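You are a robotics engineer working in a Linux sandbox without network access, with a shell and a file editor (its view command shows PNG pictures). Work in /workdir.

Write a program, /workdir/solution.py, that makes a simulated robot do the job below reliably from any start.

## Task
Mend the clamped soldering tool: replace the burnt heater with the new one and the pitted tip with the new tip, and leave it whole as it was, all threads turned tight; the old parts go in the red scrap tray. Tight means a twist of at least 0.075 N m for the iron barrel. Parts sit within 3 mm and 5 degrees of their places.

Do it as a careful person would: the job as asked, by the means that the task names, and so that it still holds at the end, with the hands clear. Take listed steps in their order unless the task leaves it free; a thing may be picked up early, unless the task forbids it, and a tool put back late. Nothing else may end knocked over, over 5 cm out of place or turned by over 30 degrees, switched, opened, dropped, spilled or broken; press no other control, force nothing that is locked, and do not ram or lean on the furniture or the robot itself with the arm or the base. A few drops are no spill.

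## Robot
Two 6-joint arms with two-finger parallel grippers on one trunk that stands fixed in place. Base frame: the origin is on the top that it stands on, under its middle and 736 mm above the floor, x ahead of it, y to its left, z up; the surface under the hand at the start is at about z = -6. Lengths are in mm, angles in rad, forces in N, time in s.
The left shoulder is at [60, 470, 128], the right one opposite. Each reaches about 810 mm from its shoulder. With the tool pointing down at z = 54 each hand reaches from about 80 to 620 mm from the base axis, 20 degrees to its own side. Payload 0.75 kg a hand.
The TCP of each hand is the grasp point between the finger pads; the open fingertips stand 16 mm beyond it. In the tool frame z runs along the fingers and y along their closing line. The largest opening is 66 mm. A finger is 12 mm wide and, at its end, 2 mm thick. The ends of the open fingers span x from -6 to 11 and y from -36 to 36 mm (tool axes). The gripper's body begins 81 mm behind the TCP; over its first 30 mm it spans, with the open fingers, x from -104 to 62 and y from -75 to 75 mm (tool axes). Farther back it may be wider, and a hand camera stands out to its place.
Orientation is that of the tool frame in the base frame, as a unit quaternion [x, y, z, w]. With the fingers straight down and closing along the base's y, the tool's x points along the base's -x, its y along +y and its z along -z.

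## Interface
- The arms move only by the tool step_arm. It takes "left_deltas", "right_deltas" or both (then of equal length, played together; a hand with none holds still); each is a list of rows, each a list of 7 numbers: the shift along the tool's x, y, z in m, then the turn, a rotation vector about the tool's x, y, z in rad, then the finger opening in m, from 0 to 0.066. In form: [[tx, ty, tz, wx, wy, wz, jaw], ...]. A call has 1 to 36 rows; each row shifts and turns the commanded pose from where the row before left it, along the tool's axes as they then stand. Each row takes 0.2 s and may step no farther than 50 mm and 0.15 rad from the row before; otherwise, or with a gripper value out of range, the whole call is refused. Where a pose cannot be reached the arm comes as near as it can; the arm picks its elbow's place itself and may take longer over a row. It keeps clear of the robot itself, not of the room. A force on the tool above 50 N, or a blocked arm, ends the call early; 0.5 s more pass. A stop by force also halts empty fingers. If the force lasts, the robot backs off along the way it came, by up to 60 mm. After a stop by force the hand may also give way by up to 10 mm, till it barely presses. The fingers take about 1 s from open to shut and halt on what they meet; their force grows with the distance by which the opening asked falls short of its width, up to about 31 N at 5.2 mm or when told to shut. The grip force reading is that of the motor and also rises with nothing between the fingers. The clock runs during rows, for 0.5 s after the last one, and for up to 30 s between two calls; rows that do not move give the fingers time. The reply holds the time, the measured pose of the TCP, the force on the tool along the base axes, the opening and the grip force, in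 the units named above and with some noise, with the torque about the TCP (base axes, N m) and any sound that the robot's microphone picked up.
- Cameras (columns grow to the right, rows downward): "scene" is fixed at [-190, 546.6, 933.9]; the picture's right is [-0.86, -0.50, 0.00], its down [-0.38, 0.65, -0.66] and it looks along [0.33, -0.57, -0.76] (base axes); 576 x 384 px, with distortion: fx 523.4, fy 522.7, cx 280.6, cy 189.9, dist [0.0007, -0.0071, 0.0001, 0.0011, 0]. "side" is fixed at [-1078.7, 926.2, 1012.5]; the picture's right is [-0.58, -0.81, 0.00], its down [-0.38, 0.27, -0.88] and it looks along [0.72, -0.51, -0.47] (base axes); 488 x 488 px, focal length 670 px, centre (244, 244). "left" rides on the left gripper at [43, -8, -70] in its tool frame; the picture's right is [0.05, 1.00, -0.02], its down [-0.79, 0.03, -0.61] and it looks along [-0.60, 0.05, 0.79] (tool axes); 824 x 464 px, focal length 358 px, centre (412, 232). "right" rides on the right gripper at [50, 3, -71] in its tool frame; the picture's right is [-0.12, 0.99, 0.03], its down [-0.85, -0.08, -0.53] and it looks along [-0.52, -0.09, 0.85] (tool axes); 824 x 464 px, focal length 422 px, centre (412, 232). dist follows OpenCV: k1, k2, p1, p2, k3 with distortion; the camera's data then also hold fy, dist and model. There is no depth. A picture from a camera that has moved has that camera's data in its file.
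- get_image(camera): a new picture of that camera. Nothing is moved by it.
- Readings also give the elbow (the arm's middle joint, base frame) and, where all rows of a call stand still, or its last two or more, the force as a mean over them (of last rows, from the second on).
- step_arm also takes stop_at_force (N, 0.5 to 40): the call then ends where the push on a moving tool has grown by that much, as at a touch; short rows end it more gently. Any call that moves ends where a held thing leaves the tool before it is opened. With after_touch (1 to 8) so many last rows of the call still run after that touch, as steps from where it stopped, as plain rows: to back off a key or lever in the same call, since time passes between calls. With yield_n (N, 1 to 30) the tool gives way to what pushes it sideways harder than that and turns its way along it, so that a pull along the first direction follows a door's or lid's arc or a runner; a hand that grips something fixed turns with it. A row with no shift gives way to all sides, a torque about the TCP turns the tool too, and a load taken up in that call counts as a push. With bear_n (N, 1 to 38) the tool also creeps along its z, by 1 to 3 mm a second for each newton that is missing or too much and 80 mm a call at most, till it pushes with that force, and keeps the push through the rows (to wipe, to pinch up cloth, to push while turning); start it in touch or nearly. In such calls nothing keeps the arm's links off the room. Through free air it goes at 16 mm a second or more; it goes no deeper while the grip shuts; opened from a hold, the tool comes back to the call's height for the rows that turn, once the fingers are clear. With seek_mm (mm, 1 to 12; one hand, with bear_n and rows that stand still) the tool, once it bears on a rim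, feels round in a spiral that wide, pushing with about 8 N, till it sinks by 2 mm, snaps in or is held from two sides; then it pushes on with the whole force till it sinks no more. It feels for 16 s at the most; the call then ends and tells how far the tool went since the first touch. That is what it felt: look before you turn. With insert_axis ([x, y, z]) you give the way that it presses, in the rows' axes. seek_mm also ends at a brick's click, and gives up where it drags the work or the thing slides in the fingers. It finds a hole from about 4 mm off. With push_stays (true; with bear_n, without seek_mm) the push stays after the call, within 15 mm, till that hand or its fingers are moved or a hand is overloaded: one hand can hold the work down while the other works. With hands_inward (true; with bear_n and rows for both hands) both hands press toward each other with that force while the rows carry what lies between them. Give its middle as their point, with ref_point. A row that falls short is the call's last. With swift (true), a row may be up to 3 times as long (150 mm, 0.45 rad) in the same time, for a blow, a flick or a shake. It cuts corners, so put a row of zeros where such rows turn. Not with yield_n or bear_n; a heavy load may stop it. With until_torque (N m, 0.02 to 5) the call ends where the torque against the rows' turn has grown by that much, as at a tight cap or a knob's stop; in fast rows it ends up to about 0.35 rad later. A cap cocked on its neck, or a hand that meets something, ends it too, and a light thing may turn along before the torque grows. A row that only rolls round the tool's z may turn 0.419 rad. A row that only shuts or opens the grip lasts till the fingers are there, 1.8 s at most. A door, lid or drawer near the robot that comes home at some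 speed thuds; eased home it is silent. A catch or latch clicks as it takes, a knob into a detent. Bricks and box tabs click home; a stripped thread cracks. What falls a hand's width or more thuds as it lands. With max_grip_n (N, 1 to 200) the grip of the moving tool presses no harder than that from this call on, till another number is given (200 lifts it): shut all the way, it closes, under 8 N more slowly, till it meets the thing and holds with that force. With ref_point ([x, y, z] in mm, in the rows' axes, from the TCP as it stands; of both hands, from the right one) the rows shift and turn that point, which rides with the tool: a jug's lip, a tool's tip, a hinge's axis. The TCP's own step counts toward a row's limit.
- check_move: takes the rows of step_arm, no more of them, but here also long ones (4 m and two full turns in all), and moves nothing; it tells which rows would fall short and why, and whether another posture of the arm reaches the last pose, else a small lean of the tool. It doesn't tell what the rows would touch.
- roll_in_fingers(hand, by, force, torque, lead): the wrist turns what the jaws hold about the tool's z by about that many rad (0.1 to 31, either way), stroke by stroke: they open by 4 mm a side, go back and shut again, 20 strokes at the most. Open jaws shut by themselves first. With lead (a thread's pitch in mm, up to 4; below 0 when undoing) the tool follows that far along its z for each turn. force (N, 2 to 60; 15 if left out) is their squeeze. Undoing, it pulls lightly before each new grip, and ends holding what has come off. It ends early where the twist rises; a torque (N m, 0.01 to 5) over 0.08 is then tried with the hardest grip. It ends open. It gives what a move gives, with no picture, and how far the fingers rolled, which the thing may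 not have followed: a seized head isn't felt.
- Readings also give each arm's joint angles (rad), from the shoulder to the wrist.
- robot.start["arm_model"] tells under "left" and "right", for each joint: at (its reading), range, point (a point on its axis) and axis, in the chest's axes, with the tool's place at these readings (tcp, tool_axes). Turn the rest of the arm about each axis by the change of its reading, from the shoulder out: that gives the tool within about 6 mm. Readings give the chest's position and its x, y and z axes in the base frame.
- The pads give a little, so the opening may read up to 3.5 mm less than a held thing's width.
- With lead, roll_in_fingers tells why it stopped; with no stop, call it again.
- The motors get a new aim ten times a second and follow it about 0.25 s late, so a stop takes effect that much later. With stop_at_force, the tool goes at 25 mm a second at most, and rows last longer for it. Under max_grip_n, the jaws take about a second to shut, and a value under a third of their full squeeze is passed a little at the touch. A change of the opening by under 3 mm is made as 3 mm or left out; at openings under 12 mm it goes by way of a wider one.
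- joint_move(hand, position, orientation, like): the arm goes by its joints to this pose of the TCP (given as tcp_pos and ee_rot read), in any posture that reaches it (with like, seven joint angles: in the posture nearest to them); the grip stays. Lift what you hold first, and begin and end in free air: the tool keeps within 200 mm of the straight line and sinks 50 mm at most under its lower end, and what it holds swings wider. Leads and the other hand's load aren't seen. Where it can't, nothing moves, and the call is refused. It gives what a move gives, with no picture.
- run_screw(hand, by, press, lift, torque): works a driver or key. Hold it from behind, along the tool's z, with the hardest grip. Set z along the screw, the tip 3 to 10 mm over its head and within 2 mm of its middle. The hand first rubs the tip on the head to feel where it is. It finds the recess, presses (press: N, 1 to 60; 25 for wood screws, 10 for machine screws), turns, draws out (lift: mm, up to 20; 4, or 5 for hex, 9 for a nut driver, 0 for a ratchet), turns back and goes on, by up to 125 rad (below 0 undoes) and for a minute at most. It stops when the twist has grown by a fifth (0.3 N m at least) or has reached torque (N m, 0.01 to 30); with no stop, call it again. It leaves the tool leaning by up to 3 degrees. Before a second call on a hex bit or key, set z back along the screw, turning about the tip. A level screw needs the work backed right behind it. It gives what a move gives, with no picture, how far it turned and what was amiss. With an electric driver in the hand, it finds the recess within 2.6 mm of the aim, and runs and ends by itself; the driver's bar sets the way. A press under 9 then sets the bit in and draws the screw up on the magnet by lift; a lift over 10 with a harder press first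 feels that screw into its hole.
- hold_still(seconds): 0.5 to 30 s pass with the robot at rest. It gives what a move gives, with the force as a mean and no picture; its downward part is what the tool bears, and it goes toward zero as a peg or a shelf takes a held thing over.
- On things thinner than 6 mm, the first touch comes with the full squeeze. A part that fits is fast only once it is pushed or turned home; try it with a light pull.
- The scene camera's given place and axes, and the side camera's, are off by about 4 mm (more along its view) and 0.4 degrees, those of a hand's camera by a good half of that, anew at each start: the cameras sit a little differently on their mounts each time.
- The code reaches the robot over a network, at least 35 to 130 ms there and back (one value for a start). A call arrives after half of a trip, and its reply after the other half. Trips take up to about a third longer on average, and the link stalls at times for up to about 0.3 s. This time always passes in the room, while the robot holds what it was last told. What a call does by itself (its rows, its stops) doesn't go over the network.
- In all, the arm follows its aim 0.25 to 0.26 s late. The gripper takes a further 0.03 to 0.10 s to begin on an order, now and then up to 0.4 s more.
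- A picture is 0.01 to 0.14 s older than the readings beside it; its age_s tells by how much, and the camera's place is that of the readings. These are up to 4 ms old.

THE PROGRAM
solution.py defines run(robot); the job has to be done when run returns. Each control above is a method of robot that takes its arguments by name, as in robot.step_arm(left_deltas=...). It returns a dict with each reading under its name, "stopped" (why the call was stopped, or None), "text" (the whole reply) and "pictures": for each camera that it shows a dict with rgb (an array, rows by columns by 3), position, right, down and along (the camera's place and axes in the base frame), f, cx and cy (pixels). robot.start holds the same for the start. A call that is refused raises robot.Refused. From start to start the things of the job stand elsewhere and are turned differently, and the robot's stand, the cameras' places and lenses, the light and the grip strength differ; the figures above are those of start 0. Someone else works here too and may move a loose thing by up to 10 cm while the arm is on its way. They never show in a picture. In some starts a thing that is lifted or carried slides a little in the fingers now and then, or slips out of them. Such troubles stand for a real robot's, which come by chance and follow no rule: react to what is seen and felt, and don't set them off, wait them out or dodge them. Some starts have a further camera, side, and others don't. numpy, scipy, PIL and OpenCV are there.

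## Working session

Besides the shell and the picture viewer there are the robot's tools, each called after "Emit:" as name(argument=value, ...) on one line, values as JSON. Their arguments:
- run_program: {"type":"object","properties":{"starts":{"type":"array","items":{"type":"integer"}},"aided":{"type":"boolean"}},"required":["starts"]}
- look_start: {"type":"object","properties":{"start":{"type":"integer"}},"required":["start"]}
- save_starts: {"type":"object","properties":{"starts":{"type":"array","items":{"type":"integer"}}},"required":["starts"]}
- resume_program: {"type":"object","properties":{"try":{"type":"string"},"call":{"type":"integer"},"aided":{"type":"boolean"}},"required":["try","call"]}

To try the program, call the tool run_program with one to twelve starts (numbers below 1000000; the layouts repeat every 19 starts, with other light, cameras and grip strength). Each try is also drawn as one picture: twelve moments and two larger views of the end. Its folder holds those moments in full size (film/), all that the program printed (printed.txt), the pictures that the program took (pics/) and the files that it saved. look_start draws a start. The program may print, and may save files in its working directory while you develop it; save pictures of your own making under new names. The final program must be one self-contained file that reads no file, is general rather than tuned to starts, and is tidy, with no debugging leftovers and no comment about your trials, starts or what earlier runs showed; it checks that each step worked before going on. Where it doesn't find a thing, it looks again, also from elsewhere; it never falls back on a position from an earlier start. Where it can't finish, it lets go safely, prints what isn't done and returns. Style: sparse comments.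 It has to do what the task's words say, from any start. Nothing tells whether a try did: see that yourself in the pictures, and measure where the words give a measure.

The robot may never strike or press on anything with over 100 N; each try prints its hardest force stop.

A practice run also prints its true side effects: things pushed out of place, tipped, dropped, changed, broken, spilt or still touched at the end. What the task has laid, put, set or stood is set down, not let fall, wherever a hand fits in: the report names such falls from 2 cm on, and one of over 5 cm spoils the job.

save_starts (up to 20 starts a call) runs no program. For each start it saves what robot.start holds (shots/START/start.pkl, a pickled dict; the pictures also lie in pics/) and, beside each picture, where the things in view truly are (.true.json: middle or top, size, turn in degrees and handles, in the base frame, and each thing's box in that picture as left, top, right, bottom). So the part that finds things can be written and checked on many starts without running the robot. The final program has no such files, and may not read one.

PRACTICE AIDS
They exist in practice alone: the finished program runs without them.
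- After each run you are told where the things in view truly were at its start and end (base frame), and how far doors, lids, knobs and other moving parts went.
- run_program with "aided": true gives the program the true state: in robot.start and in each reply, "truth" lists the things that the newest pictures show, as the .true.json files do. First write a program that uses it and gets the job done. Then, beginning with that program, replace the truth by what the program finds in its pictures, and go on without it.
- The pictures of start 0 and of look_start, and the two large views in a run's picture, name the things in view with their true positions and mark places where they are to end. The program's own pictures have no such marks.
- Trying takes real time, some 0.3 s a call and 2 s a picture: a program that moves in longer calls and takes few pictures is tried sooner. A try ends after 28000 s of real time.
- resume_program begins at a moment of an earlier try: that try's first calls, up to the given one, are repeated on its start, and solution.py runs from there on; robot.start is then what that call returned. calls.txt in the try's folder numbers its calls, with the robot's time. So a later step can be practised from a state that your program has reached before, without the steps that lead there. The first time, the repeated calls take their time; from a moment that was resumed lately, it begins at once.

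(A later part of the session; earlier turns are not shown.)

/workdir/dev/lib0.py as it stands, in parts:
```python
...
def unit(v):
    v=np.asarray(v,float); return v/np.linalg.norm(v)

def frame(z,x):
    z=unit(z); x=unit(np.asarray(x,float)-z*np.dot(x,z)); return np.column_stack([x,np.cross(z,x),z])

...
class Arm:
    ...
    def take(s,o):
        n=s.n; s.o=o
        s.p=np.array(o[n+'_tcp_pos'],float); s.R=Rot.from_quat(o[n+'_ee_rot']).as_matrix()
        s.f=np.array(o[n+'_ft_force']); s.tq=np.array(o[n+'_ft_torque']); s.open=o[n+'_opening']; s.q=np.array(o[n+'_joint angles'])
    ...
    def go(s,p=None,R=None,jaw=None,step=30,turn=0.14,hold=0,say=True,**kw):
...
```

```bash
cd /workdir; ls -R runs/002_start0 | head -80; cat runs/002_start0/printed.txt | cut -c1-220; head -5 runs/002_start0/calls.txt
```

```text
runs/002_start0:
calls.txt
film
film.png
log.pkl
pics
printed.txt
solution.py

runs/002_start0/film:
00_0s.png
01_7s.png
02_17s.png
03_23s.png
04_35s.png
05_40s.png
06_52s.png
07_57s.png
08_68s.png
09_70s.png
10_82s.png
11_84s.png

runs/002_start0/pics:
000_left.json
000_left.png
000_right.json
000_right.png
000_scene.json
000_scene.png
000_side.json
000_side.png
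008_right.json
008_right.png
010_right.json
010_right.png
085_right.json
085_right.png
088_right.json
088_right.png
091_right.json
091_right.png
093_right.json
093_right.png
094_scene.json
094_scene.png
097_left.json
097_left.png
100_left.json
100_left.png
102_left.json
102_left.png
104_left.json
104_left.png
107_left.json
107_left.png
109_left.json
109_left.png
111_left.json
111_left.png
/workdir/runs/002_start0 ['Refused', 'start']
right t 1.2 cmd [ 280.6 -216.4  320.2] err [0.1 0.1 0. ] rot [ 0.1 -0.  -0.1] f [1.2 2.9 3. ] tq [-0.2   0.1  -0.02] q [ 0.853 -0.024  0.     1.29   0.003  1.887  0.853] open 65.9 []
time_s: 1.2
left_tcp_pos: [300.0, 469.3, 325.3]
left_ee_rot: [-0.001, 1.0, 0.0, -0.004]
left_ft_force: [0.3, -0.5, 1.2]
left_mean force: [0.49, -0.15, 0.47]
left_ft_torque: [0.04, -0.04, 0.0]
left_opening: 65.9
left_grip_force: 0.0
left_joint angles: [0.002, -0.337, 0.0, 1.588, 0.0, 1.899, 0.003]
left_elbow: [17.2, 470.1, 431.0]
right_tcp_pos: [280.7, -216.3, 320.2]
right_ee_rot: [0.0, 1.0, -0.003, -0.003]
right_ft_force: [1.2, 2.9, 3.0]
right_mean force: [0.97, 1.69, 2.97]
right_ft_torque: [-0.2, 0.1, -0.02]
right_opening: 65.9
right_grip_force: 0.0
right_joint angles: [0.853, -0.024, 0.0, 1.29, 0.003, 1.887, 0.853]
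right_elbow: [93.9, -431.1, 429.2]
right joints allow a turn about the tool's z of: [2.094, -3.84]
chest position: [-0.1, 0.2, 128.0]
chest axes: [[1.0, 0.0, 0.0], [0.0, 1.0, 0.0], [0.0, 0.0, 1.0]]
dict_keys(['stopped', 'text', 'time_s', 'left_tcp_pos', 'left_ee_rot', 'left_ft_force', 'left_mean force', 'left_ft_torque', 'left_opening', 'left_grip_force', 'left_joint angles', 'left_elbow', 'right_tcp_pos', 'right_e
right t 2.4 cmd [ 280.6 -216.4  320.2] err [0.1 0.1 0. ] rot [ 0.1 -0.  -0.1] f [1.8 2.5 3.3] tq [-0.22  0.16 -0.02] q [ 0.853 -0.024  0.     1.29   0.003  1.887  0.853] open 65.9 []
right t 3.6 cmd [ 280.6 -216.4  320.2] err [0.1 0.1 0. ] rot [ 0.1 -0.  -0.1] f [0.6 2.6 1.9] tq [-0.22  0.14 -0.01] q [ 0.853 -0.024  0.     1.29   0.003  1.887  0.853] open 65.9 []
right t 6.7 cmd [ 200. -150.  330.] err [ 0.1 -1.9  1.2] rot [ 0.1 -0.2 -0.4] f [-3.7 -7.9 -6.4] tq [ 0.23 -0.05  0.  ] q [ 1.157  0.021  0.     1.194 -0.003  1.923 -0.408] open 65.9 []
right t 7.9 cmd [ 200. -150.  330.] err [ 0.  -1.8  1.3] rot [ 0.1 -0.2 -0.2] f [-2.2 -7.5 -7. ] tq [ 0.29 -0.07 -0.01] q [ 1.157  0.021  0.     1.194 -0.003  1.925 -0.41 ] open 65.9 []
right t 9.1 cmd [ 200. -150.  330.] err [ 0.  -1.8  1.3] rot [ 0.1 -0.2 -0.2] f [-3.5 -7.6 -6.7] tq [ 0.23 -0.05  0.02] q [ 1.157  0.021  0.     1.194 -0.003  1.925 -0.41 ] open 65.9 []
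taken dict_keys(['stopped', 'text', 'taken', 'truth', 'pictures'])
right t 10.8 cmd [164. -38. 290.] err [-0.2 -1.1  0.5] rot [-0.2 -0.2  0.1] f [ -1.8 -10.5  -8.9] tq [ 0.2  -0.05  0.07] q [ 1.335  0.363  0.     0.859 -0.005  1.923 -0.239] open 65.9 []
right t 11.8 cmd [165. -38. 290.] err [-0.8  0.4  1.1] rot [-0.1 -0.2  0.1] f [ -2.9 -11.8  -8.3] tq [ 0.24 -0.01  0.03] q [ 1.337  0.37   0.     0.845 -0.005  1.929 -0.237] open 65.9 []
right t 12.6 cmd [166. -38. 290.] err [-1.8  0.4  1.2] rot [-0.1 -0.2  0.1] f [-3.5 -9.6 -6.1] tq [0.18 0.02 0.02] q [ 1.337  0.37   0.     0.845 -0.005  1.929 -0.237] open 65.9 []
right t 13.4 cmd [167. -38. 290.] err [-2.3  0.2  1.5] rot [-0.1 -0.2  0. ] f [-0.6 -2.8 -1.5] tq [0.06 0.02 0.  ] q [ 1.335  0.37   0.     0.845 -0.005  1.929 -0.237] open 65.9 []
right t 14.2 cmd [168. -38. 290.] err [-1.6  0.   1.3] rot [-0.1 -0.2  0. ] f [-3.5 -9.  -7.4] tq [ 0.18 -0.01 -0.01] q [ 1.332  0.37   0.     0.845 -0.005  1.929 -0.241] open 65.9 []
right t 15.0 cmd [169. -38. 290.] err [-2.1  0.3  1.1] rot [-0.1 -0.2  0. ] f [ -3.  -11.3  -7.8] tq [0.22 0.02 0.01] q [ 1.33   0.372  0.     0.841 -0.005  1.93  -0.243] open 65.9 []
right t 15.8 cmd [170. -38. 290.] err [-1.4  0.   1.2] rot [-0.1 -0.2  0. ] f [ -2.7 -10.2  -6.5] tq [0.2  0.   0.01] q [ 1.326  0.372  0.     0.841 -0.005  1.93  -0.246] open 65.9 []
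right t 16.6 cmd [171. -38. 290.] err [-2.4  0.   1.2] rot [-0.1 -0.2  0. ] f [ -3.6 -10.8  -7.1] tq [ 0.21 -0.04  0.  ] q [ 1.326  0.372  0.     0.841 -0.005  1.93  -0.246] open 65.9 []
right t 17.5 cmd [172. -38. 290.] err [-2.2 -0.4  1.2] rot [-0.1 -0.2  0. ] f [ -3.8 -10.6  -7. ] tq [ 0.22 -0.02 -0.02] q [ 1.323  0.372  0.     0.841 -0.005  1.93  -0.25 ] open 65.9 []
right t 18.3 cmd [171. -38. 290.] err [-1.   0.1  1. ] rot [-0.1 -0.2  0. ] f [ -3.1 -11.8  -7.3] tq [ 0.28 -0.02  0.02] q [ 1.323  0.375  0.     0.836 -0.005  1.932 -0.25 ] open 65.9 []
right t 19.1 cmd [170. -38. 290.] err [0.  0.2 1.1] rot [-0.1 -0.2  0. ] f [ -3.  -11.5  -8.2] tq [0.23 0.   0.02] q [ 1.323  0.375  0.     0.836 -0.005  1.932 -0.25 ] open 65.9 []
right t 19.9 cmd [169. -38. 290.] err [0.6 0.5 1.2] rot [-0.1 -0.2  0.1] f [0.7 3.1 3.6] tq [-0.03  0.05  0.  ] q [ 1.325  0.375  0.     0.836 -0.005  1.932 -0.25 ] open 65.9 []
right t 20.7 cmd [168. -38. 290.] err [1.  0.7 1.1] rot [-0.1 -0.2  0.1] f [0.2 1.6 3.2] tq [-0.01  0.06  0.02] q [ 1.326  0.375  0.     0.836 -0.005  1.932 -0.25 ] open 65.9 []
right t 21.6 cmd [167. -38. 290.] err [0.5 0.6 0. ] rot [-0.3 -0.2  0.1] f [1.3 4.  5. ] tq [-0.15  0.06  0.08] q [ 1.33   0.375  0.     0.84  -0.005  1.932 -0.246] open 65.9 []
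right t 22.4 cmd [166. -38. 290.] err [ 0.5  0.8 -0.2] rot [-0.3 -0.2  0.1] f [ -3.  -10.1  -7.7] tq [ 0.23 -0.03  0.04] q [ 1.332  0.375  0.     0.84  -0.005  1.932 -0.243] open 65.9 []
right t 23.2 cmd [165. -38. 290.] err [-0.4  1.2 -0.2] rot [-0.3 -0.2  0.1] f [-0.7 -3.4 -2.1] tq [ 0.12 -0.02  0.06] q [ 1.337  0.375  0.     0.84  -0.005  1.932 -0.239] open 65.9 []
right t 24.0 cmd [164. -38. 290.] err [-0.1  1.4 -0.1] rot [-0.3 -0.2  0. ] f [1.6 2.7 2.5] tq [0.02 0.05 0.06] q [ 1.339  0.375  0.     0.84  -0.005  1.932 -0.236] open 65.9 []
right t 24.8 cmd [163. -38. 290.] err [ 0.4  1.5 -0.1] rot [-0.3 -0.2  0.1] f [-0.2  2.6  3.6] tq [0.   0.06 0.01] q [ 1.339  0.375  0.     0.84  -0.005  1.932 -0.236] open 65.9 []
right t 25.6 cmd [162. -38. 290.] err [ 1.4  1.5 -0.1] rot [-0.3 -0.2  0.1] f [0.6 2.6 3.2] tq [-0.01  0.05  0.07] q [ 1.339  0.375  0.     0.84  -0.005  1.932 -0.236] open 65.9 []
right t 26.4 cmd [161. -38. 290.] err [0.9 1.9 0.1] rot [-0.3 -0.2  0.1] f [0.7 2.  2.5] tq [0.04 0.06 0.02] q [ 1.342  0.377  0.     0.84  -0.005  1.932 -0.232] open 65.9 []
right t 27.3 cmd [160. -38. 290.] err [ 0.4  2.3 -0.2] rot [-0.3 -0.2  0.1] f [1.2 2.6 1.5] tq [0.   0.01 0.03] q [ 1.346  0.377  0.     0.84  -0.005  1.932 -0.23 ] open 65.9 []
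right t 28.1 cmd [160. -37. 290.] err [ 0.4  1.3 -0.2] rot [-0.3 -0.2  0.1] f [1.1 3.8 4.8] tq [-0.12  0.09  0.02] q [ 1.346  0.377  0.     0.84  -0.005  1.932 -0.23 ] open 65.9 []
right t 28.9 cmd [160. -36. 290.] err [ 0.3  0.3 -0.3] rot [-0.3 -0.2  0.1] f [ -2.7 -11.   -8.1] tq [0.22 0.   0.04] q [ 1.346  0.375  0.     0.84  -0.005  1.932 -0.229] open 65.9 []
right t 29.7 cmd [160. -35. 290.] err [ 0.3 -0.7 -0.3] rot [-0.3 -0.2  0.1] f [ -1.6 -11.1  -7.6] tq [ 0.24 -0.02  0.02] q [ 1.346  0.375  0.     0.84  -0.005  1.932 -0.229] open 65.9 []
right t 30.5 cmd [160. -34. 290.] err [ 0.  -0.1  1. ] rot [-0.1 -0.2  0.1] f [ -1.9 -12.6  -7.5] tq [ 0.23 -0.01  0.05] q [ 1.347  0.382  0.     0.826 -0.005  1.936 -0.229] open 65.9 []
right t 31.3 cmd [160. -33. 290.] err [ 0.  -1.1  1. ] rot [-0.1 -0.2  0.1] f [ -2.4 -12.   -8.6] tq [0.26 0.03 0.04] q [ 1.347  0.382  0.     0.826 -0.005  1.936 -0.229] open 65.9 []
right t 32.2 cmd [160. -32. 290.] err [-0.5 -0.2  1.8] rot [-0.1 -0.2  0.1] f [ -2.5 -12.   -8.5] tq [0.25 0.01 0.03] q [ 1.349  0.393  0.     0.806 -0.005  1.944 -0.227] open 65.9 []
right t 33.0 cmd [160. -31. 290.] err [-0.1 -0.3  1.5] rot [-0.1 -0.2  0.1] f [ -1.  -12.3  -7.3] tq [ 0.26 -0.02  0.05] q [ 1.349  0.396  0.     0.801 -0.005  1.946 -0.227] open 65.9 []
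right t 33.8 cmd [160. -30. 290.] err [ 0.1 -0.4  1.1] rot [-0.1 -0.2  0.1] f [ -1.2 -12.7  -8. ] tq [ 0.24 -0.01  0.07] q [ 1.349  0.401  0.     0.796 -0.005  1.946 -0.227] open 65.9 []
right t 34.6 cmd [160. -31. 290.] err [0.1 0.6 1.1] rot [-0.1 -0.2  0.1] f [ -2.5 -12.8  -9. ] tq [ 0.26 -0.02  0.06] q [ 1.349  0.401  0.     0.796 -0.005  1.946 -0.227] open 65.9 []
right t 35.4 cmd [160. -32. 290.] err [0.  1.5 1.1] rot [-0.1 -0.2  0.1] f [-0.2 -4.1 -3. ] tq [0.14 0.06 0.03] q [ 1.349  0.401  0.     0.794 -0.005  1.948 -0.227] open 65.9 []
right t 36.3 cmd [160. -33. 290.] err [-0.2  2.2 -0.6] rot [-0.5 -0.2  0.2] f [2.4 5.  5.1] tq [-0.12  0.07 -0.01] q [ 1.349  0.401  0.     0.801 -0.005  1.948 -0.227] open 65.9 []
right t 37.1 cmd [160. -34. 290.] err [-0.1  2.6 -2.2] rot [-0.7 -0.1  0.2] f [1.7 7.9 6. ] tq [-0.23  0.11  0.03] q [ 1.349  0.401  0.     0.806 -0.005  1.948 -0.227] open 65.9 []
right t 37.9 cmd [160. -35. 290.] err [-0.2  3.7 -8. ] rot [-1.5  0.   0.2] f [ 2.6 11.2  6.3] tq [-0.24  0.09  0.06] q [ 1.349  0.401  0.     0.826 -0.005  1.939 -0.227] open 65.9 []
right t 38.7 cmd [160. -36. 290.] err [ -0.4   4.5 -10.9] rot [-1.9  0.1  0.2] f [ 3.9 12.6  7.5] tq [-0.2   0.07  0.  ] q [ 1.349  0.401  0.     0.836 -0.005  1.934 -0.227] open 65.9 []
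right t 39.5 cmd [160. -37. 290.] err [ -0.4   5.5 -11. ] rot [-1.9  0.1  0.2] f [ 2.6 13.2  7.6] tq [-0.23  0.09  0.03] q [ 1.349  0.401  0.     0.836 -0.005  1.934 -0.227] open 65.9 []
right t 40.3 cmd [160. -38. 290.] err [ -0.4   6.  -12.7] rot [-2.   0.1  0.2] f [ 2.5 13.9  6.9] tq [-0.26  0.07  0.01] q [ 1.349  0.401  0.     0.845 -0.005  1.932 -0.227] open 65.9 []
right t 41.1 cmd [160. -39. 290.] err [ -0.7   6.1 -12.5] rot [-2.   0.2  0.2] f [ 3.9 13.7  8.5] tq [-0.28  0.11  0.01] q [ 1.349  0.398  0.     0.848 -0.005  1.93  -0.227] open 65.9 []
right t 42.0 cmd [160. -40. 290.] err [ -0.5   5.9 -12.2] rot [-2.   0.2  0.2] f [ 2.9 15.   7.3] tq [-0.24  0.09  0.01] q [ 1.349  0.393  0.     0.857 -0.005  1.929 -0.227] open 65.9 []
right t 42.8 cmd [160. -41. 290.] err [ -0.6   6.  -12.7] rot [-2.   0.1  0.2] f [ 3.6 14.3  6.2] tq [-0.24  0.05  0.01] q [ 1.349  0.386  0.     0.867 -0.005  1.923 -0.227] open 65.9 []
right t 43.6 cmd [160. -42. 290.] err [ -0.6   5.8 -12. ] rot [-1.9  0.1  0.2] f [ 2.  13.8  6.9] tq [-0.22  0.12 -0.01] q [ 1.349  0.379  0.     0.88  -0.005  1.918 -0.227] open 65.9 []
right t 44.4 cmd [160. -42. 291.] err [ -0.6   5.6 -12.7] rot [-1.7  0.1  0.2] f [ 2.5 12.8  6.3] tq [-0.11  0.07  0.01] q [ 1.349  0.374  0.     0.885 -0.005  1.913 -0.227] open 65.9 []
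right t 45.2 cmd [160. -42. 292.] err [ -0.6   5.6 -13.7] rot [-1.7  0.1  0.2] f [ 0.8  4.5 -0.8] tq [ 0.2   0.01 -0.03] q [ 1.349  0.374  0.     0.885 -0.005  1.913 -0.227] open 65.9 []
right t 46.0 cmd [160. -42. 293.] err [ -0.8   4.9 -14. ] rot [-1.8  0.2  0.2] f [-0.2 -0.4 -4.3] tq [ 0.22 -0.04  0.  ] q [ 1.349  0.374  0.     0.883 -0.005  1.916 -0.227] open 65.9 []
right t 46.9 cmd [160. -42. 294.] err [ -0.3   4.5 -12.8] rot [-1.5  0.1  0.2] f [ 0.1 -1.1 -4.9] tq [ 0.25 -0.03  0.  ] q [ 1.347  0.374  0.     0.874 -0.005  1.923 -0.229] open 65.9 []
right t 47.7 cmd [160. -42. 295.] err [ -0.4   4.3 -11.7] rot [-1.5  0.   0.2] f [-0.8 -2.  -4.9] tq [ 0.23 -0.03  0.01] q [ 1.347  0.374  0.     0.866 -0.005  1.927 -0.229] open 65.9 []
right t 48.5 cmd [160. -42. 296.] err [ -0.6   3.8 -11.4] rot [-1.5  0.   0.2] f [-0.9 -2.6 -5.8] tq [ 0.24 -0.04 -0.02] q [ 1.347  0.374  0.     0.862 -0.005  1.932 -0.229] open 65.9 []
right t 49.3 cmd [160. -42. 297.] err [ -0.7   3.7 -11.5] rot [-1.5  0.   0.2] f [-1.  -2.6 -5.3] tq [ 0.24 -0.03 -0.05] q [ 1.347  0.374  0.     0.859 -0.005  1.934 -0.229] open 65.9 []
right t 50.1 cmd [160. -42. 298.] err [ -0.6   3.3 -11. ] rot [-1.5  0.   0.2] f [-1.5 -3.4 -5.4] tq [0.25 0.   0.01] q [ 1.347  0.374  0.     0.853 -0.005  1.939 -0.229] open 65.9 []
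right t 51.0 cmd [160. -42. 299.] err [-0.7  3.2 -8.3] rot [-1.1 -0.1  0.1] f [-1.5 -4.6 -6.3] tq [ 0.26 -0.01  0.  ] q [ 1.347  0.374  0.     0.841 -0.005  1.946 -0.229] open 65.9 []
right t 51.8 cmd [160. -42. 300.] err [-0.8  2.7 -6.5] rot [-0.9 -0.1  0.1] f [-1.4 -6.4 -6.3] tq [0.22 0.01 0.03] q [ 1.347  0.374  0.     0.831 -0.005  1.953 -0.229] open 65.9 []
right t 52.6 cmd [160. -42. 301.] err [-0.8  2.7 -7.4] rot [-0.9 -0.1  0.1] f [-1.3 -6.9 -6.8] tq [ 0.27 -0.01  0.03] q [ 1.347  0.374  0.     0.831 -0.005  1.953 -0.229] open 65.9 []
right t 53.4 cmd [160. -42. 302.] err [-0.9  1.9 -5.8] rot [-0.8 -0.2  0.2] f [-2.1 -6.3 -6.1] tq [0.22 0.   0.01] q [ 1.347  0.374  0.     0.822 -0.005  1.962 -0.229] open 65.9 []
right t 54.2 cmd [160. -42. 301.] err [-0.8  2.  -4.3] rot [-0.7 -0.1  0.2] f [-0.6 -6.5 -6.1] tq [ 0.21 -0.01  0.  ] q [ 1.347  0.374  0.     0.82  -0.005  1.962 -0.229] open 65.9 []
right t 55.0 cmd [160. -42. 300.] err [-0.8  2.  -3.3] rot [-0.7 -0.1  0.2] f [-1.2 -4.9 -4.7] tq [0.14 0.01 0.03] q [ 1.347  0.374  0.     0.819 -0.005  1.962 -0.229] open 65.9 []
right t 55.9 cmd [160. -42. 299.] err [-0.9  2.3 -3.2] rot [-0.6 -0.2  0.2] f [1.7 7.8 6.8] tq [-0.21  0.12 -0.01] q [ 1.347  0.374  0.     0.822 -0.005  1.958 -0.229] open 65.9 []
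right t 56.7 cmd [160. -42. 298.] err [-0.7  2.5 -4.3] rot [-0.9 -0.1  0.1] f [0.7 9.3 4.9] tq [-0.25  0.14  0.  ] q [ 1.347  0.374  0.     0.831 -0.005  1.953 -0.229] open 65.9 []
right t 57.5 cmd [160. -42. 297.] err [-0.7  3.4 -5.1] rot [-0.9 -0.1  0.1] f [1.8 8.7 6.5] tq [-0.22  0.1  -0.01] q [ 1.347  0.374  0.     0.836 -0.005  1.948 -0.229] open 65.9 []
right t 58.3 cmd [160. -42. 296.] err [-0.7  3.4 -5.5] rot [-1.1 -0.1  0.1] f [2.7 9.8 6.5] tq [-0.22  0.07 -0.01] q [ 1.347  0.374  0.     0.841 -0.005  1.944 -0.229] open 65.9 []
right t 59.1 cmd [160. -42. 295.] err [-0.4  3.7 -8.8] rot [-1.4  0.1  0.2] f [ 2.7 11.5  6. ] tq [-0.29  0.08 -0.01] q [ 1.347  0.374  0.     0.855 -0.005  1.936 -0.229] open 65.9 []
right t 59.9 cmd [160. -42. 294.] err [-0.4  3.7 -7.9] rot [-1.4  0.1  0.2] f [1.8 5.4 3.2] tq [-0.18  0.05  0.01] q [ 1.347  0.374  0.     0.857 -0.005  1.936 -0.229] open 65.9 []
right t 60.8 cmd [160. -42. 293.] err [-0.6  4.  -7.3] rot [-1.3  0.   0.2] f [ 2.7 11.   6.5] tq [-0.23  0.11  0.02] q [ 1.347  0.374  0.     0.859 -0.005  1.932 -0.229] open 65.9 []
right t 61.6 cmd [160. -42. 292.] err [-0.3  4.4 -8.2] rot [-1.4  0.1  0.2] f [ 2.5 11.6  7.4] tq [-0.22  0.1   0.04] q [ 1.347  0.374  0.     0.864 -0.005  1.929 -0.229] open 65.9 []
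right t 62.4 cmd [160. -42. 291.] err [ -0.3   4.5 -11.3] rot [-1.7  0.1  0.2] f [ 2.9 14.1  7.4] tq [-0.22  0.09 -0.04] q [ 1.347  0.374  0.     0.878 -0.005  1.92  -0.229] open 65.9 []
right t 63.2 cmd [160. -42. 290.] err [ -0.2   5.1 -11.6] rot [-1.7  0.1  0.2] f [ 3.1 14.1  6.5] tq [-0.19  0.09  0.01] q [ 1.347  0.374  0.     0.883 -0.005  1.915 -0.229] open 65.9 []
right t 64.6 cmd [ 145.3 -115.8  320. ] err [ 0.7  5.8 -8. ] rot [-1.1 -0.1  0. ] f [2.6 9.1 5.6] tq [ 0.01  0.03 -0.03] q [ 1.339  0.094  0.     1.169 -0.005  1.895 -0.236] open 65.9 []
right t 67.4 cmd [ 145.3 -115.8  260. ] err [0.5 2.1 9. ] rot [-18.1   1.5   1.7] f [2.6 6.6 3. ] tq [-0.16  0.09  0.17] q [ 1.312 -0.571  0.     2.417  0.778  0.056 -0.836] open 65.9 []
right t 68.3 cmd [157.  -67.2 220. ] err [-11.1 -46.1  49.5] rot [-17.7   1.5   1.4] f [2.  2.5 3.9] tq [-0.15  0.05  0.18] q [ 1.316 -0.571  0.     2.421  0.902  0.045 -0.958] open 65.9 []
right t 69.3 cmd [157.  -67.2 180. ] err [-12.1 -47.   84.9] rot [-17.9   1.5   1.3] f [2.  5.3 1.4] tq [-0.05 -0.02  0.09] q [ 1.319 -0.569  0.     2.433  1.016  0.037 -1.072] open 65.9 []
left t 71.3 cmd [200. 330. 330.] err [ 0.   1.9 -3.8] rot [0.9 0.2 0.2] f [ 0.8  0.2 -2.3] tq [-0.18 -0.11  0.01] q [ 0.787 -0.468  0.     1.688 -0.009  1.936  0.325] open 65.9 []
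left t 73.3 cmd [200. 150. 300.] err [-0.8  2.6 -3.2] rot [ 0.7 -0.3 -0.2] f [-0.8  8.3 -7.2] tq [-0.17  0.   -0.11] q [ 1.382 -0.037  0.     1.436 -0.403  1.759  1.548] open 65.9 []
left t 74.9 cmd [280. 200. 250.] err [-0.8 -2.3 -5.8] rot [ 1.7  0.2 -0. ] f [ 4.1 -9.2  3.9] tq [0.19 0.02 0.06] q [ 1.112 -0.096  0.     1.679 -0.391  1.504  1.365] open 65.9 []
left t 76.4 cmd [300. 100. 250.] err [-0.5  1.6 -1.2] rot [ 0.8 -0.  -0.1] f [-3.1 10.1 -6.3] tq [-0.16 -0.01 -0.11] q [ 1.168  0.22   0.     1.265 -0.391  1.599  1.384] open 65.9 []
left t 78.0 cmd [270.  80. 160.] err [ 1.  -0.6  2.4] rot [ 0.3 -0.2  0.1] f [ 1.7 -1.9  3.9] tq [0.19 0.11 0.06] q [ 1.248  0.269  0.     1.485 -0.401  1.375  1.571] open 65.9 []
left t 81.5 cmd [109. 210. 160.] err [ 4.3 -2.  -5.7] rot [ 1.1 -0.6  0.6] f [ 1.4 -7.9  1.2] tq [-0.23 -0.07  0.  ] q [ 1.381 -0.257  0.     2.094 -0.014  1.321 -0.176] open 65.9 []
left t 82.7 cmd [109. 210. 115.] err [3.4 0.2 3.5] rot [ 0.  -0.8  0.4] f [ 1.1 -0.3  4. ] tq [ 0.21 -0.01  0.02] q [ 1.382 -0.236  0.     2.203 -0.014  1.173 -0.178] open 65.9 []
left t 84.0 cmd [ 68. 155. 110.] err [ 2.9  6.4 -3.8] rot [ 1.1 -0.7  0.2] f [ 0.3  8.  -1.7] tq [ 0.15 -0.03 -0.03] q [ 1.543 -0.066  0.     2.066 -0.014  1.157 -0.019] open 65.9 []
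1 1.2 s step_arm
2 2.4 s step_arm
3 3.6 s step_arm
4 6.7 s step_arm
5 7.9 s step_arm
```

View /workdir/runs/002_start0/film.png

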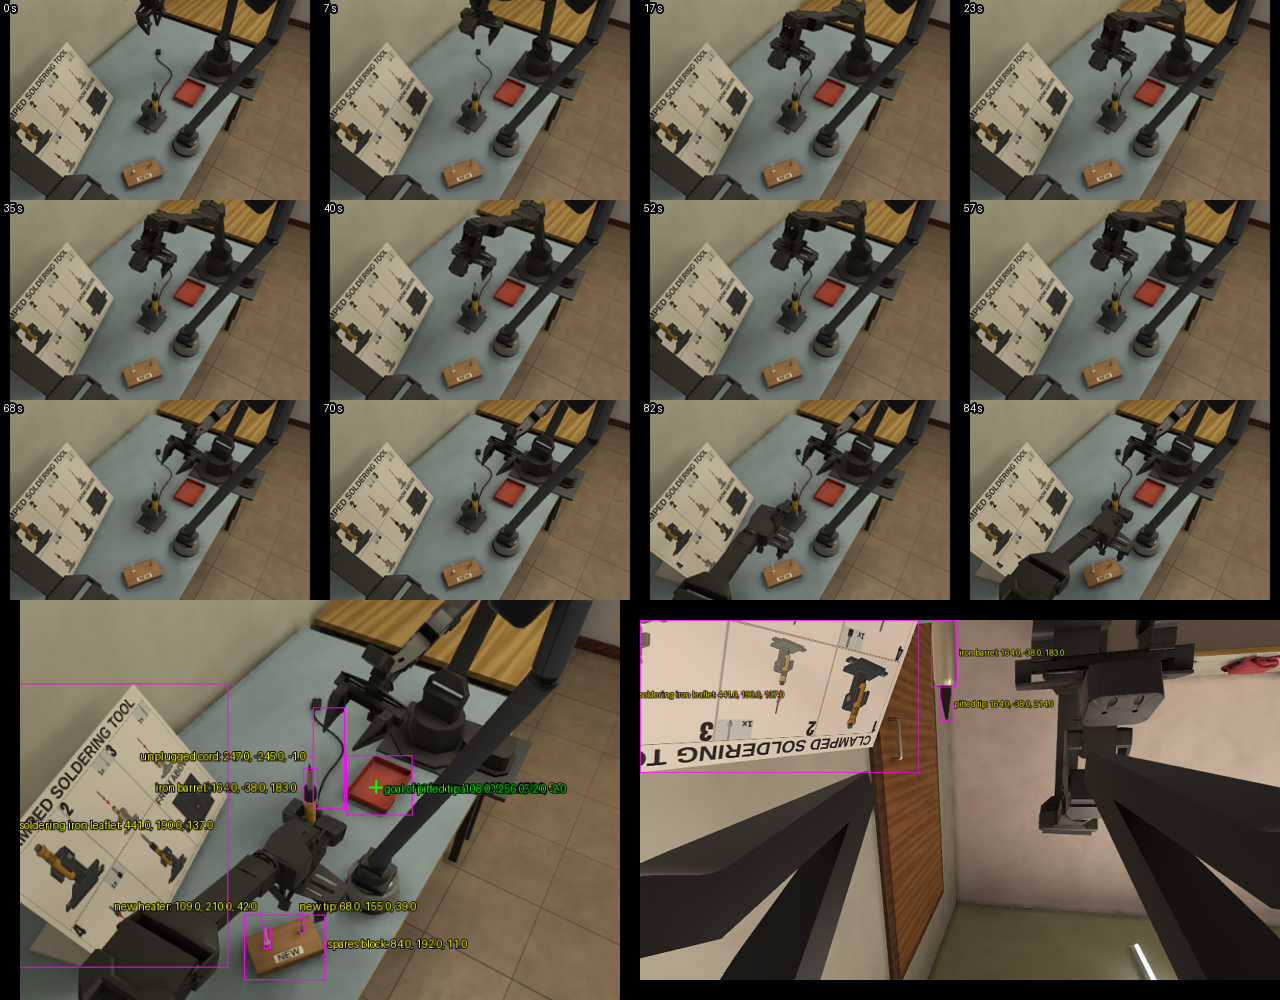

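```bash
cd /workdir; cat > dev/mont.py <<'E'
import sys
from PIL import Image, ImageDraw
# usage: mont.py out cols scale files...
out,cols,sc=sys.argv[1],int(sys.argv[2]),float(sys.argv[3]); fs=sys.argv[4:]
ims=[]
for f in fs:
    crop=None
    if ':' in f: f,c=f.split(':'); crop=tuple(map(int,c.split(',')))
    im=Image.open(f).convert('RGB')
    if crop: im=im.crop(crop)
    im=im.resize((int(im.width*sc),int(im.height*sc)),Image.BICUBIC)
    ImageDraw.Draw(im).text((2,2),f.split('/')[-1],fill=(255,255,0)); ims.append(im)
w=max(i.width for i in ims); h=max(i.height for i in ims)
W=Image.new('RGB',(w*cols,h*((len(ims)+cols-1)//cols)))
for i,im in enumerate(ims): W.paste(im,(w*(i%cols),h*(i//cols)))
W.save(out)
E
P=runs/002_start0/pics; python3 dev/mont.py dev/m0.png 2 1 $P/010_right.png $P/100_left.png $P/102_left.png $P/104_left.png $P/107_left.png $P/109_left.png $P/111_left.png $P/097_left.png
```

```text
(no output)
```

View /workdir/dev/m0.png

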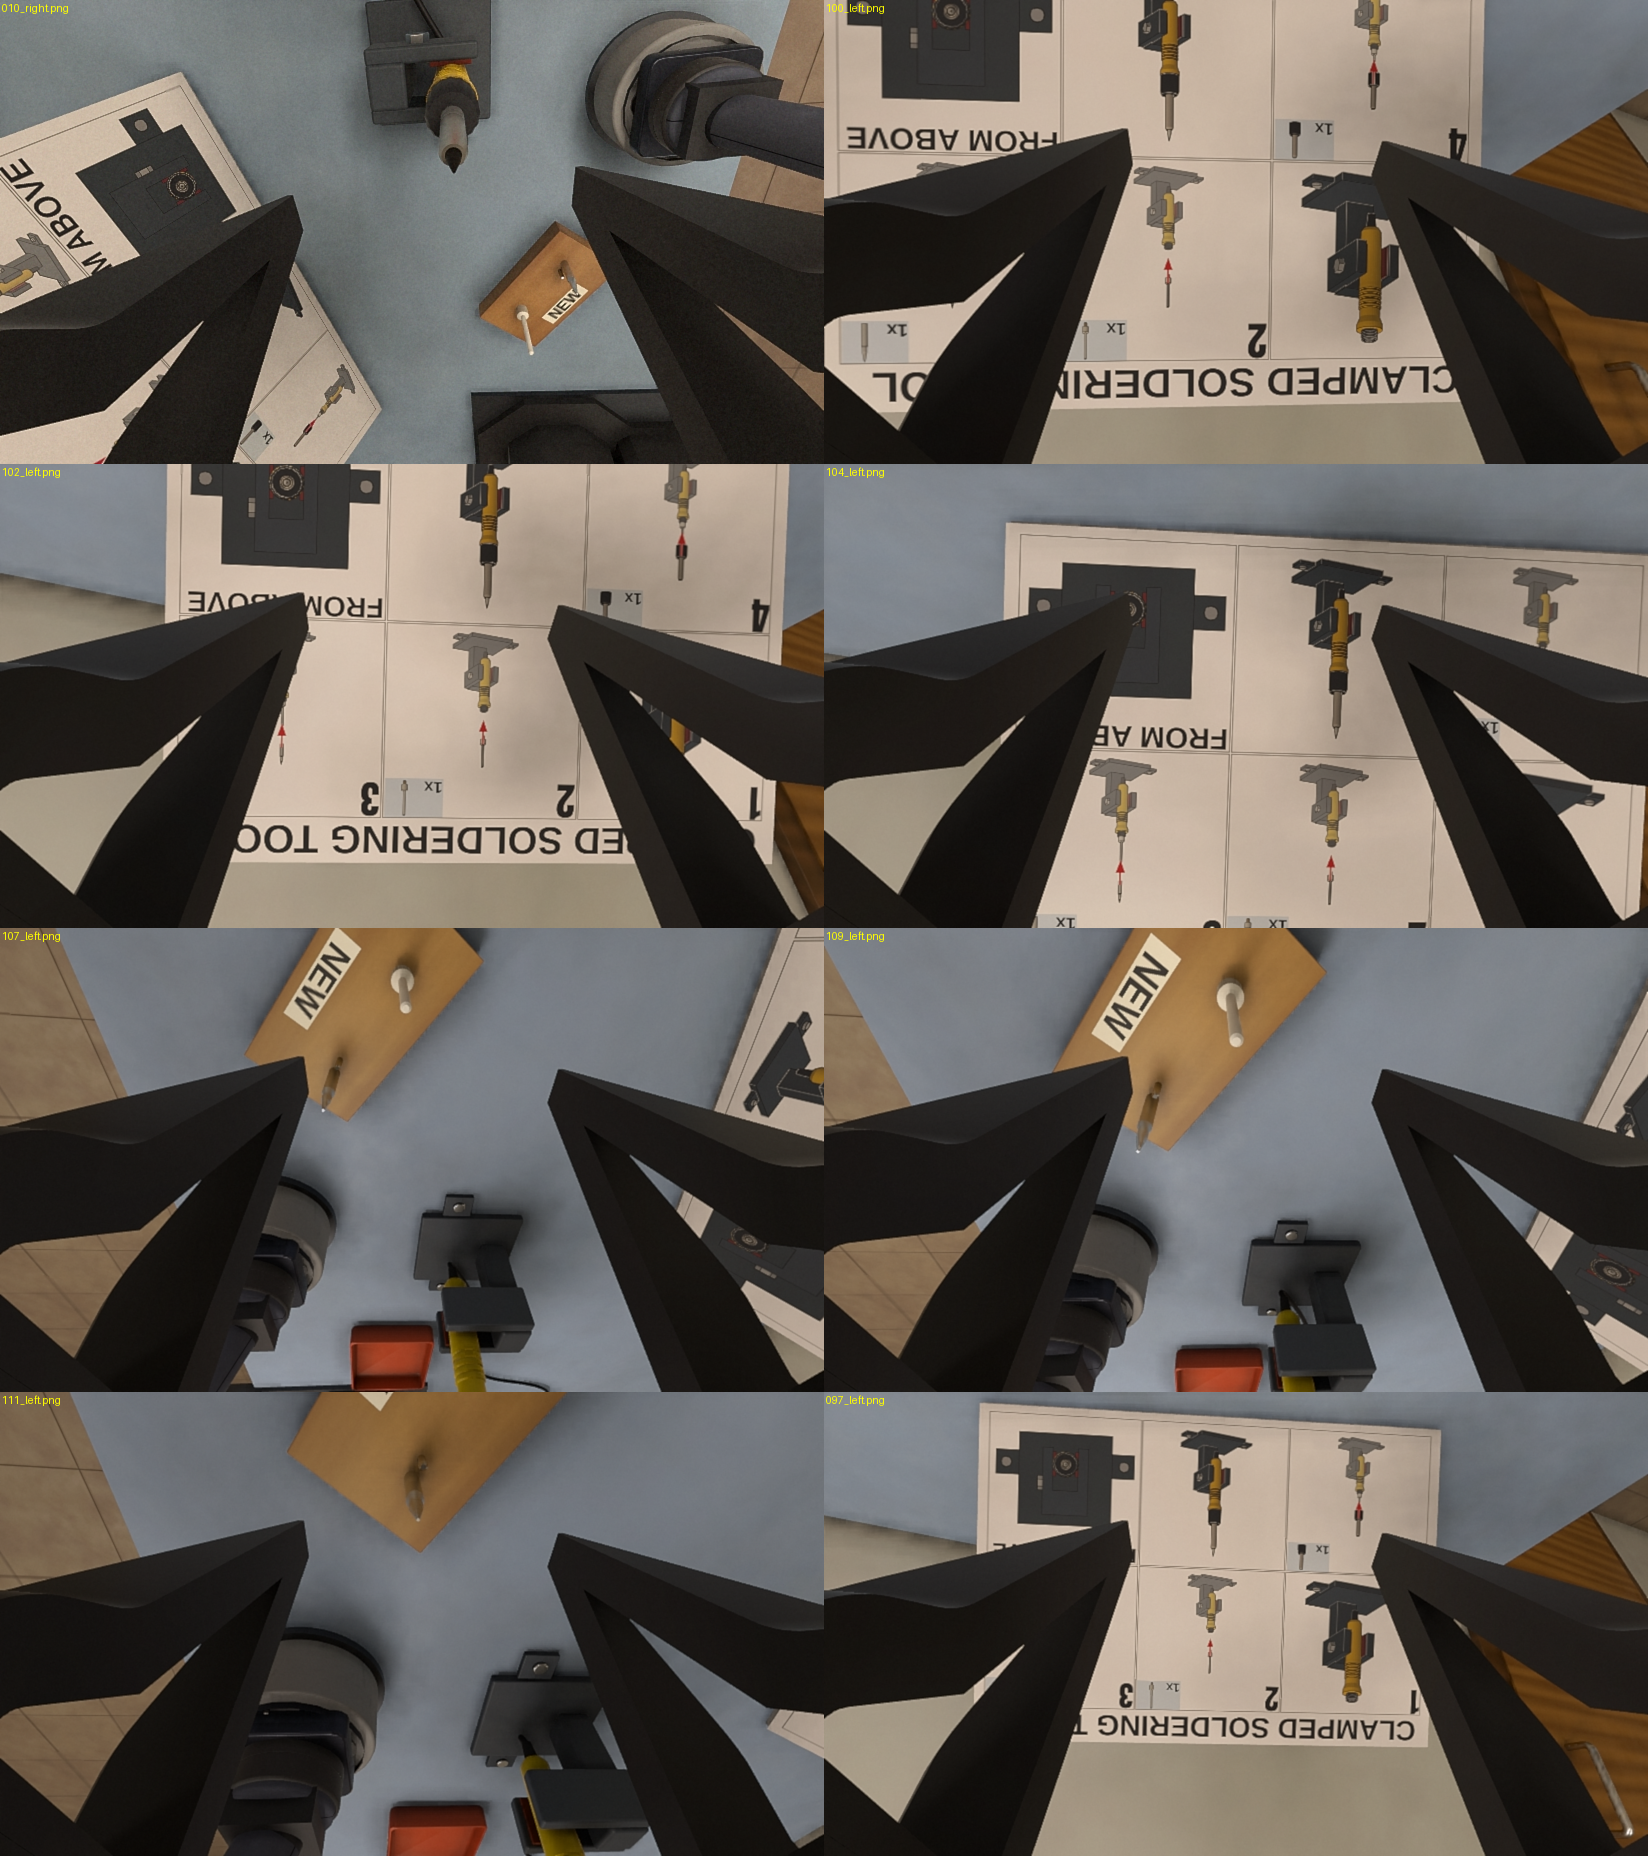

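```bash
cd /workdir; P=runs/002_start0/pics; python3 dev/mont.py dev/m0.png 5 4.5 $P/100_left.png:10,300,80,370 $P/102_left.png:375,295,445,365 $P/100_left.png:440,100,510,170 $P/100_left.png:510,285,580,355 $P/102_left.png:450,240,520,310  $P/109_left.png:370,48,440,128 $P/111_left.png:380,55,450,135 $P/109_left.png:290,148,360,228 $P/010_right.png:420,100,490,180 $P/010_right.png:490,295,560,365
```

```text
(no output)
```

View /workdir/dev/m0.png

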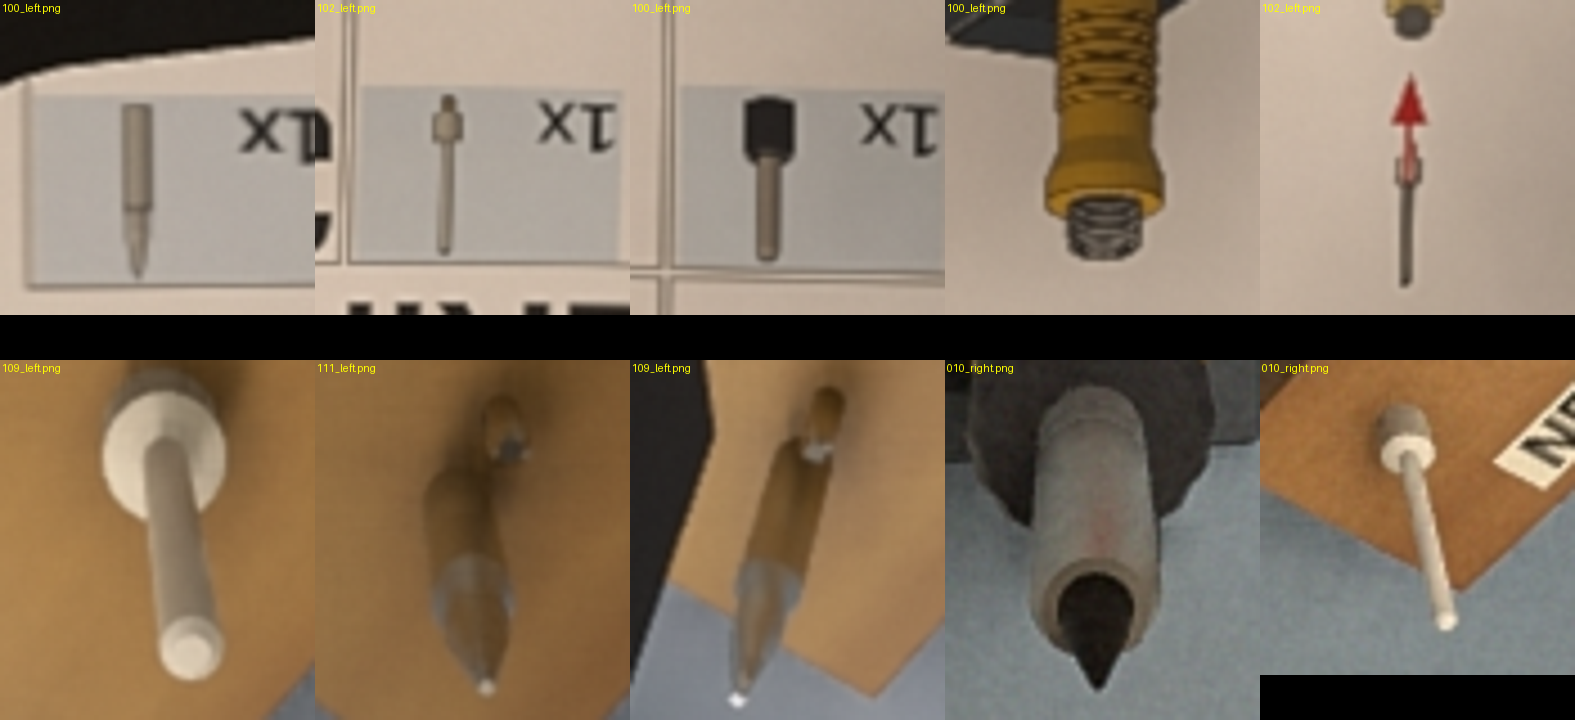

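```bash
cd /workdir; cat >> dev/lib0.py <<'E'

J6=[0,1,3,4,5,6]
class Kin:
    def __init__(s,m,chest):
        s.at=np.array(m['at'])[J6]; s.pt=np.array(m['point'])[J6]+chest; s.ax=np.array([unit(m['axis'][j]) for j in J6])
        s.tcp=np.array(m['tcp'])+chest; s.R0=Rot.from_matrix(np.array(m['tool_axes']).T).as_matrix(); s.rng=np.array(m['range'])[J6]
    def fk(s,q,jac=False):
        R=np.eye(3); t=np.zeros(3); A=[];P=[]
        for j in range(6):
            A.append(R@s.ax[j]); P.append(R@s.pt[j]+t)
            Rj=Rot.from_rotvec(s.ax[j]*(q[j]-s.at[j])).as_matrix()
            t=t+R@(s.pt[j]-Rj@s.pt[j]); R=R@Rj
        p=R@s.tcp+t; R=R@s.R0
        if jac:
            A=np.array(A);P=np.array(P)
            return p,R,np.vstack([np.cross(A,p-P).T,A.T])
        return p,R
    def ik(s,p,R,q):
        q=np.array(q,float)
        for _ in range(30):
            p0,R0,J=s.fk(q,True)
            e=np.r_[p-p0,200*Rot.from_matrix(R@R0.T).as_rotvec()]
            if abs(e).max()<1e-4: break
            J[3:]*=200
            d=np.linalg.solve(J.T@J+1e-1*np.eye(6),J.T@e); q+=d*min(1,0.4/abs(d).max())
        return q

def qrows(a,K,qs):
    rows=[]
    for q in qs:
        p,R=K.fk(q)
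        rows.append([float(x) for x in (*(a.cR.T@(p-a.cp)/1000),*Rot.from_matrix(a.cR.T@R).as_rotvec(),min(a.jaw,66)/1000)])
        a.cp,a.cR=p,R
    return rows
E
cat dev/lib0.py > solution.py; cat >> solution.py <<'E'

def run(robot):
    L=Arm(robot,'left'); R=Arm(robot,'right')
    K={a.n:Kin(robot.start['arm_model'][a.n],np.array([0,0,128.])) for a in (L,R)}
    R.go([200,-150,330],frame([0,0,-1],[-1,0,0]))
    L.go([200,150,330],frame([0,0,-1],[-1,0,0]))
    R.go([230,-110,280]); L.go([230,110,290])
    print(robot.check_move(right_deltas=[[0,0,0.01,0,0,0,0.06]]))
    print(robot.check_move(right_deltas=[[0,0,-0.3,0,0,0,0.06]]))
    qc={a.n:K[a.n].ik(a.cp,a.cR,a.q[J6]) for a in (L,R)}
    D=[]
    def mv(tag,dqs):
        kw={}
        for a in (L,R):
            qs=qc[a.n]+np.cumsum(dqs,0); qc[a.n]=qs[-1]; kw[a.n+'_deltas']=qrows(a,K[a.n],qs)
        o=robot.step_arm(**kw)
        r={'tag':tag,'t':o['time_s']}
        for a in (L,R):
            a.take(o); r[a.n]=(qc[a.n].copy(),K[a.n].ik(a.p,a.R,a.q[J6]),a.q[J6],a.p-a.cp)
        D.append(r)
    E=np.eye(6)
    for j in range(5):
        for sgn,n in ((1,8),(-1,16),(1,8)):
            for i in range(n): mv(('small',j),[E[j]*sgn*0.002])
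    for j in range(5):
        for nr in (2,10,30):
            for sgn in (-1,1):
                mv(('ramp',j,nr,sgn),[E[j]*sgn*0.06/nr]*nr)
        mv(('hold',j),[E[0]*0]*20)
    pickle.dump(D,open('D.pkl','wb'))
E
cat > dev/an1.py <<'E'
import pickle,sys,numpy as np
np.set_printoptions(linewidth=250,precision=1,suppress=True)
D=pickle.load(open(sys.argv[1]+'/D.pkl','rb'))
for n in sys.argv[2:]:
  for j in range(5):
    r=[d for d in D if d['tag']==('small',j)]
    print(n,j,' '.join('%.1f'%((d[n][1]-d[n][0])[j]*1000) for d in r))
  for j in range(5):
    print(n,j,' '.join('%s:%.1f'%(d['tag'][2:],(d[n][1]-d[n][0])[j]*1000) for d in D if d['tag'][0]!='small' and d['tag'][1]==j))
E
```

```text
(no output)
```

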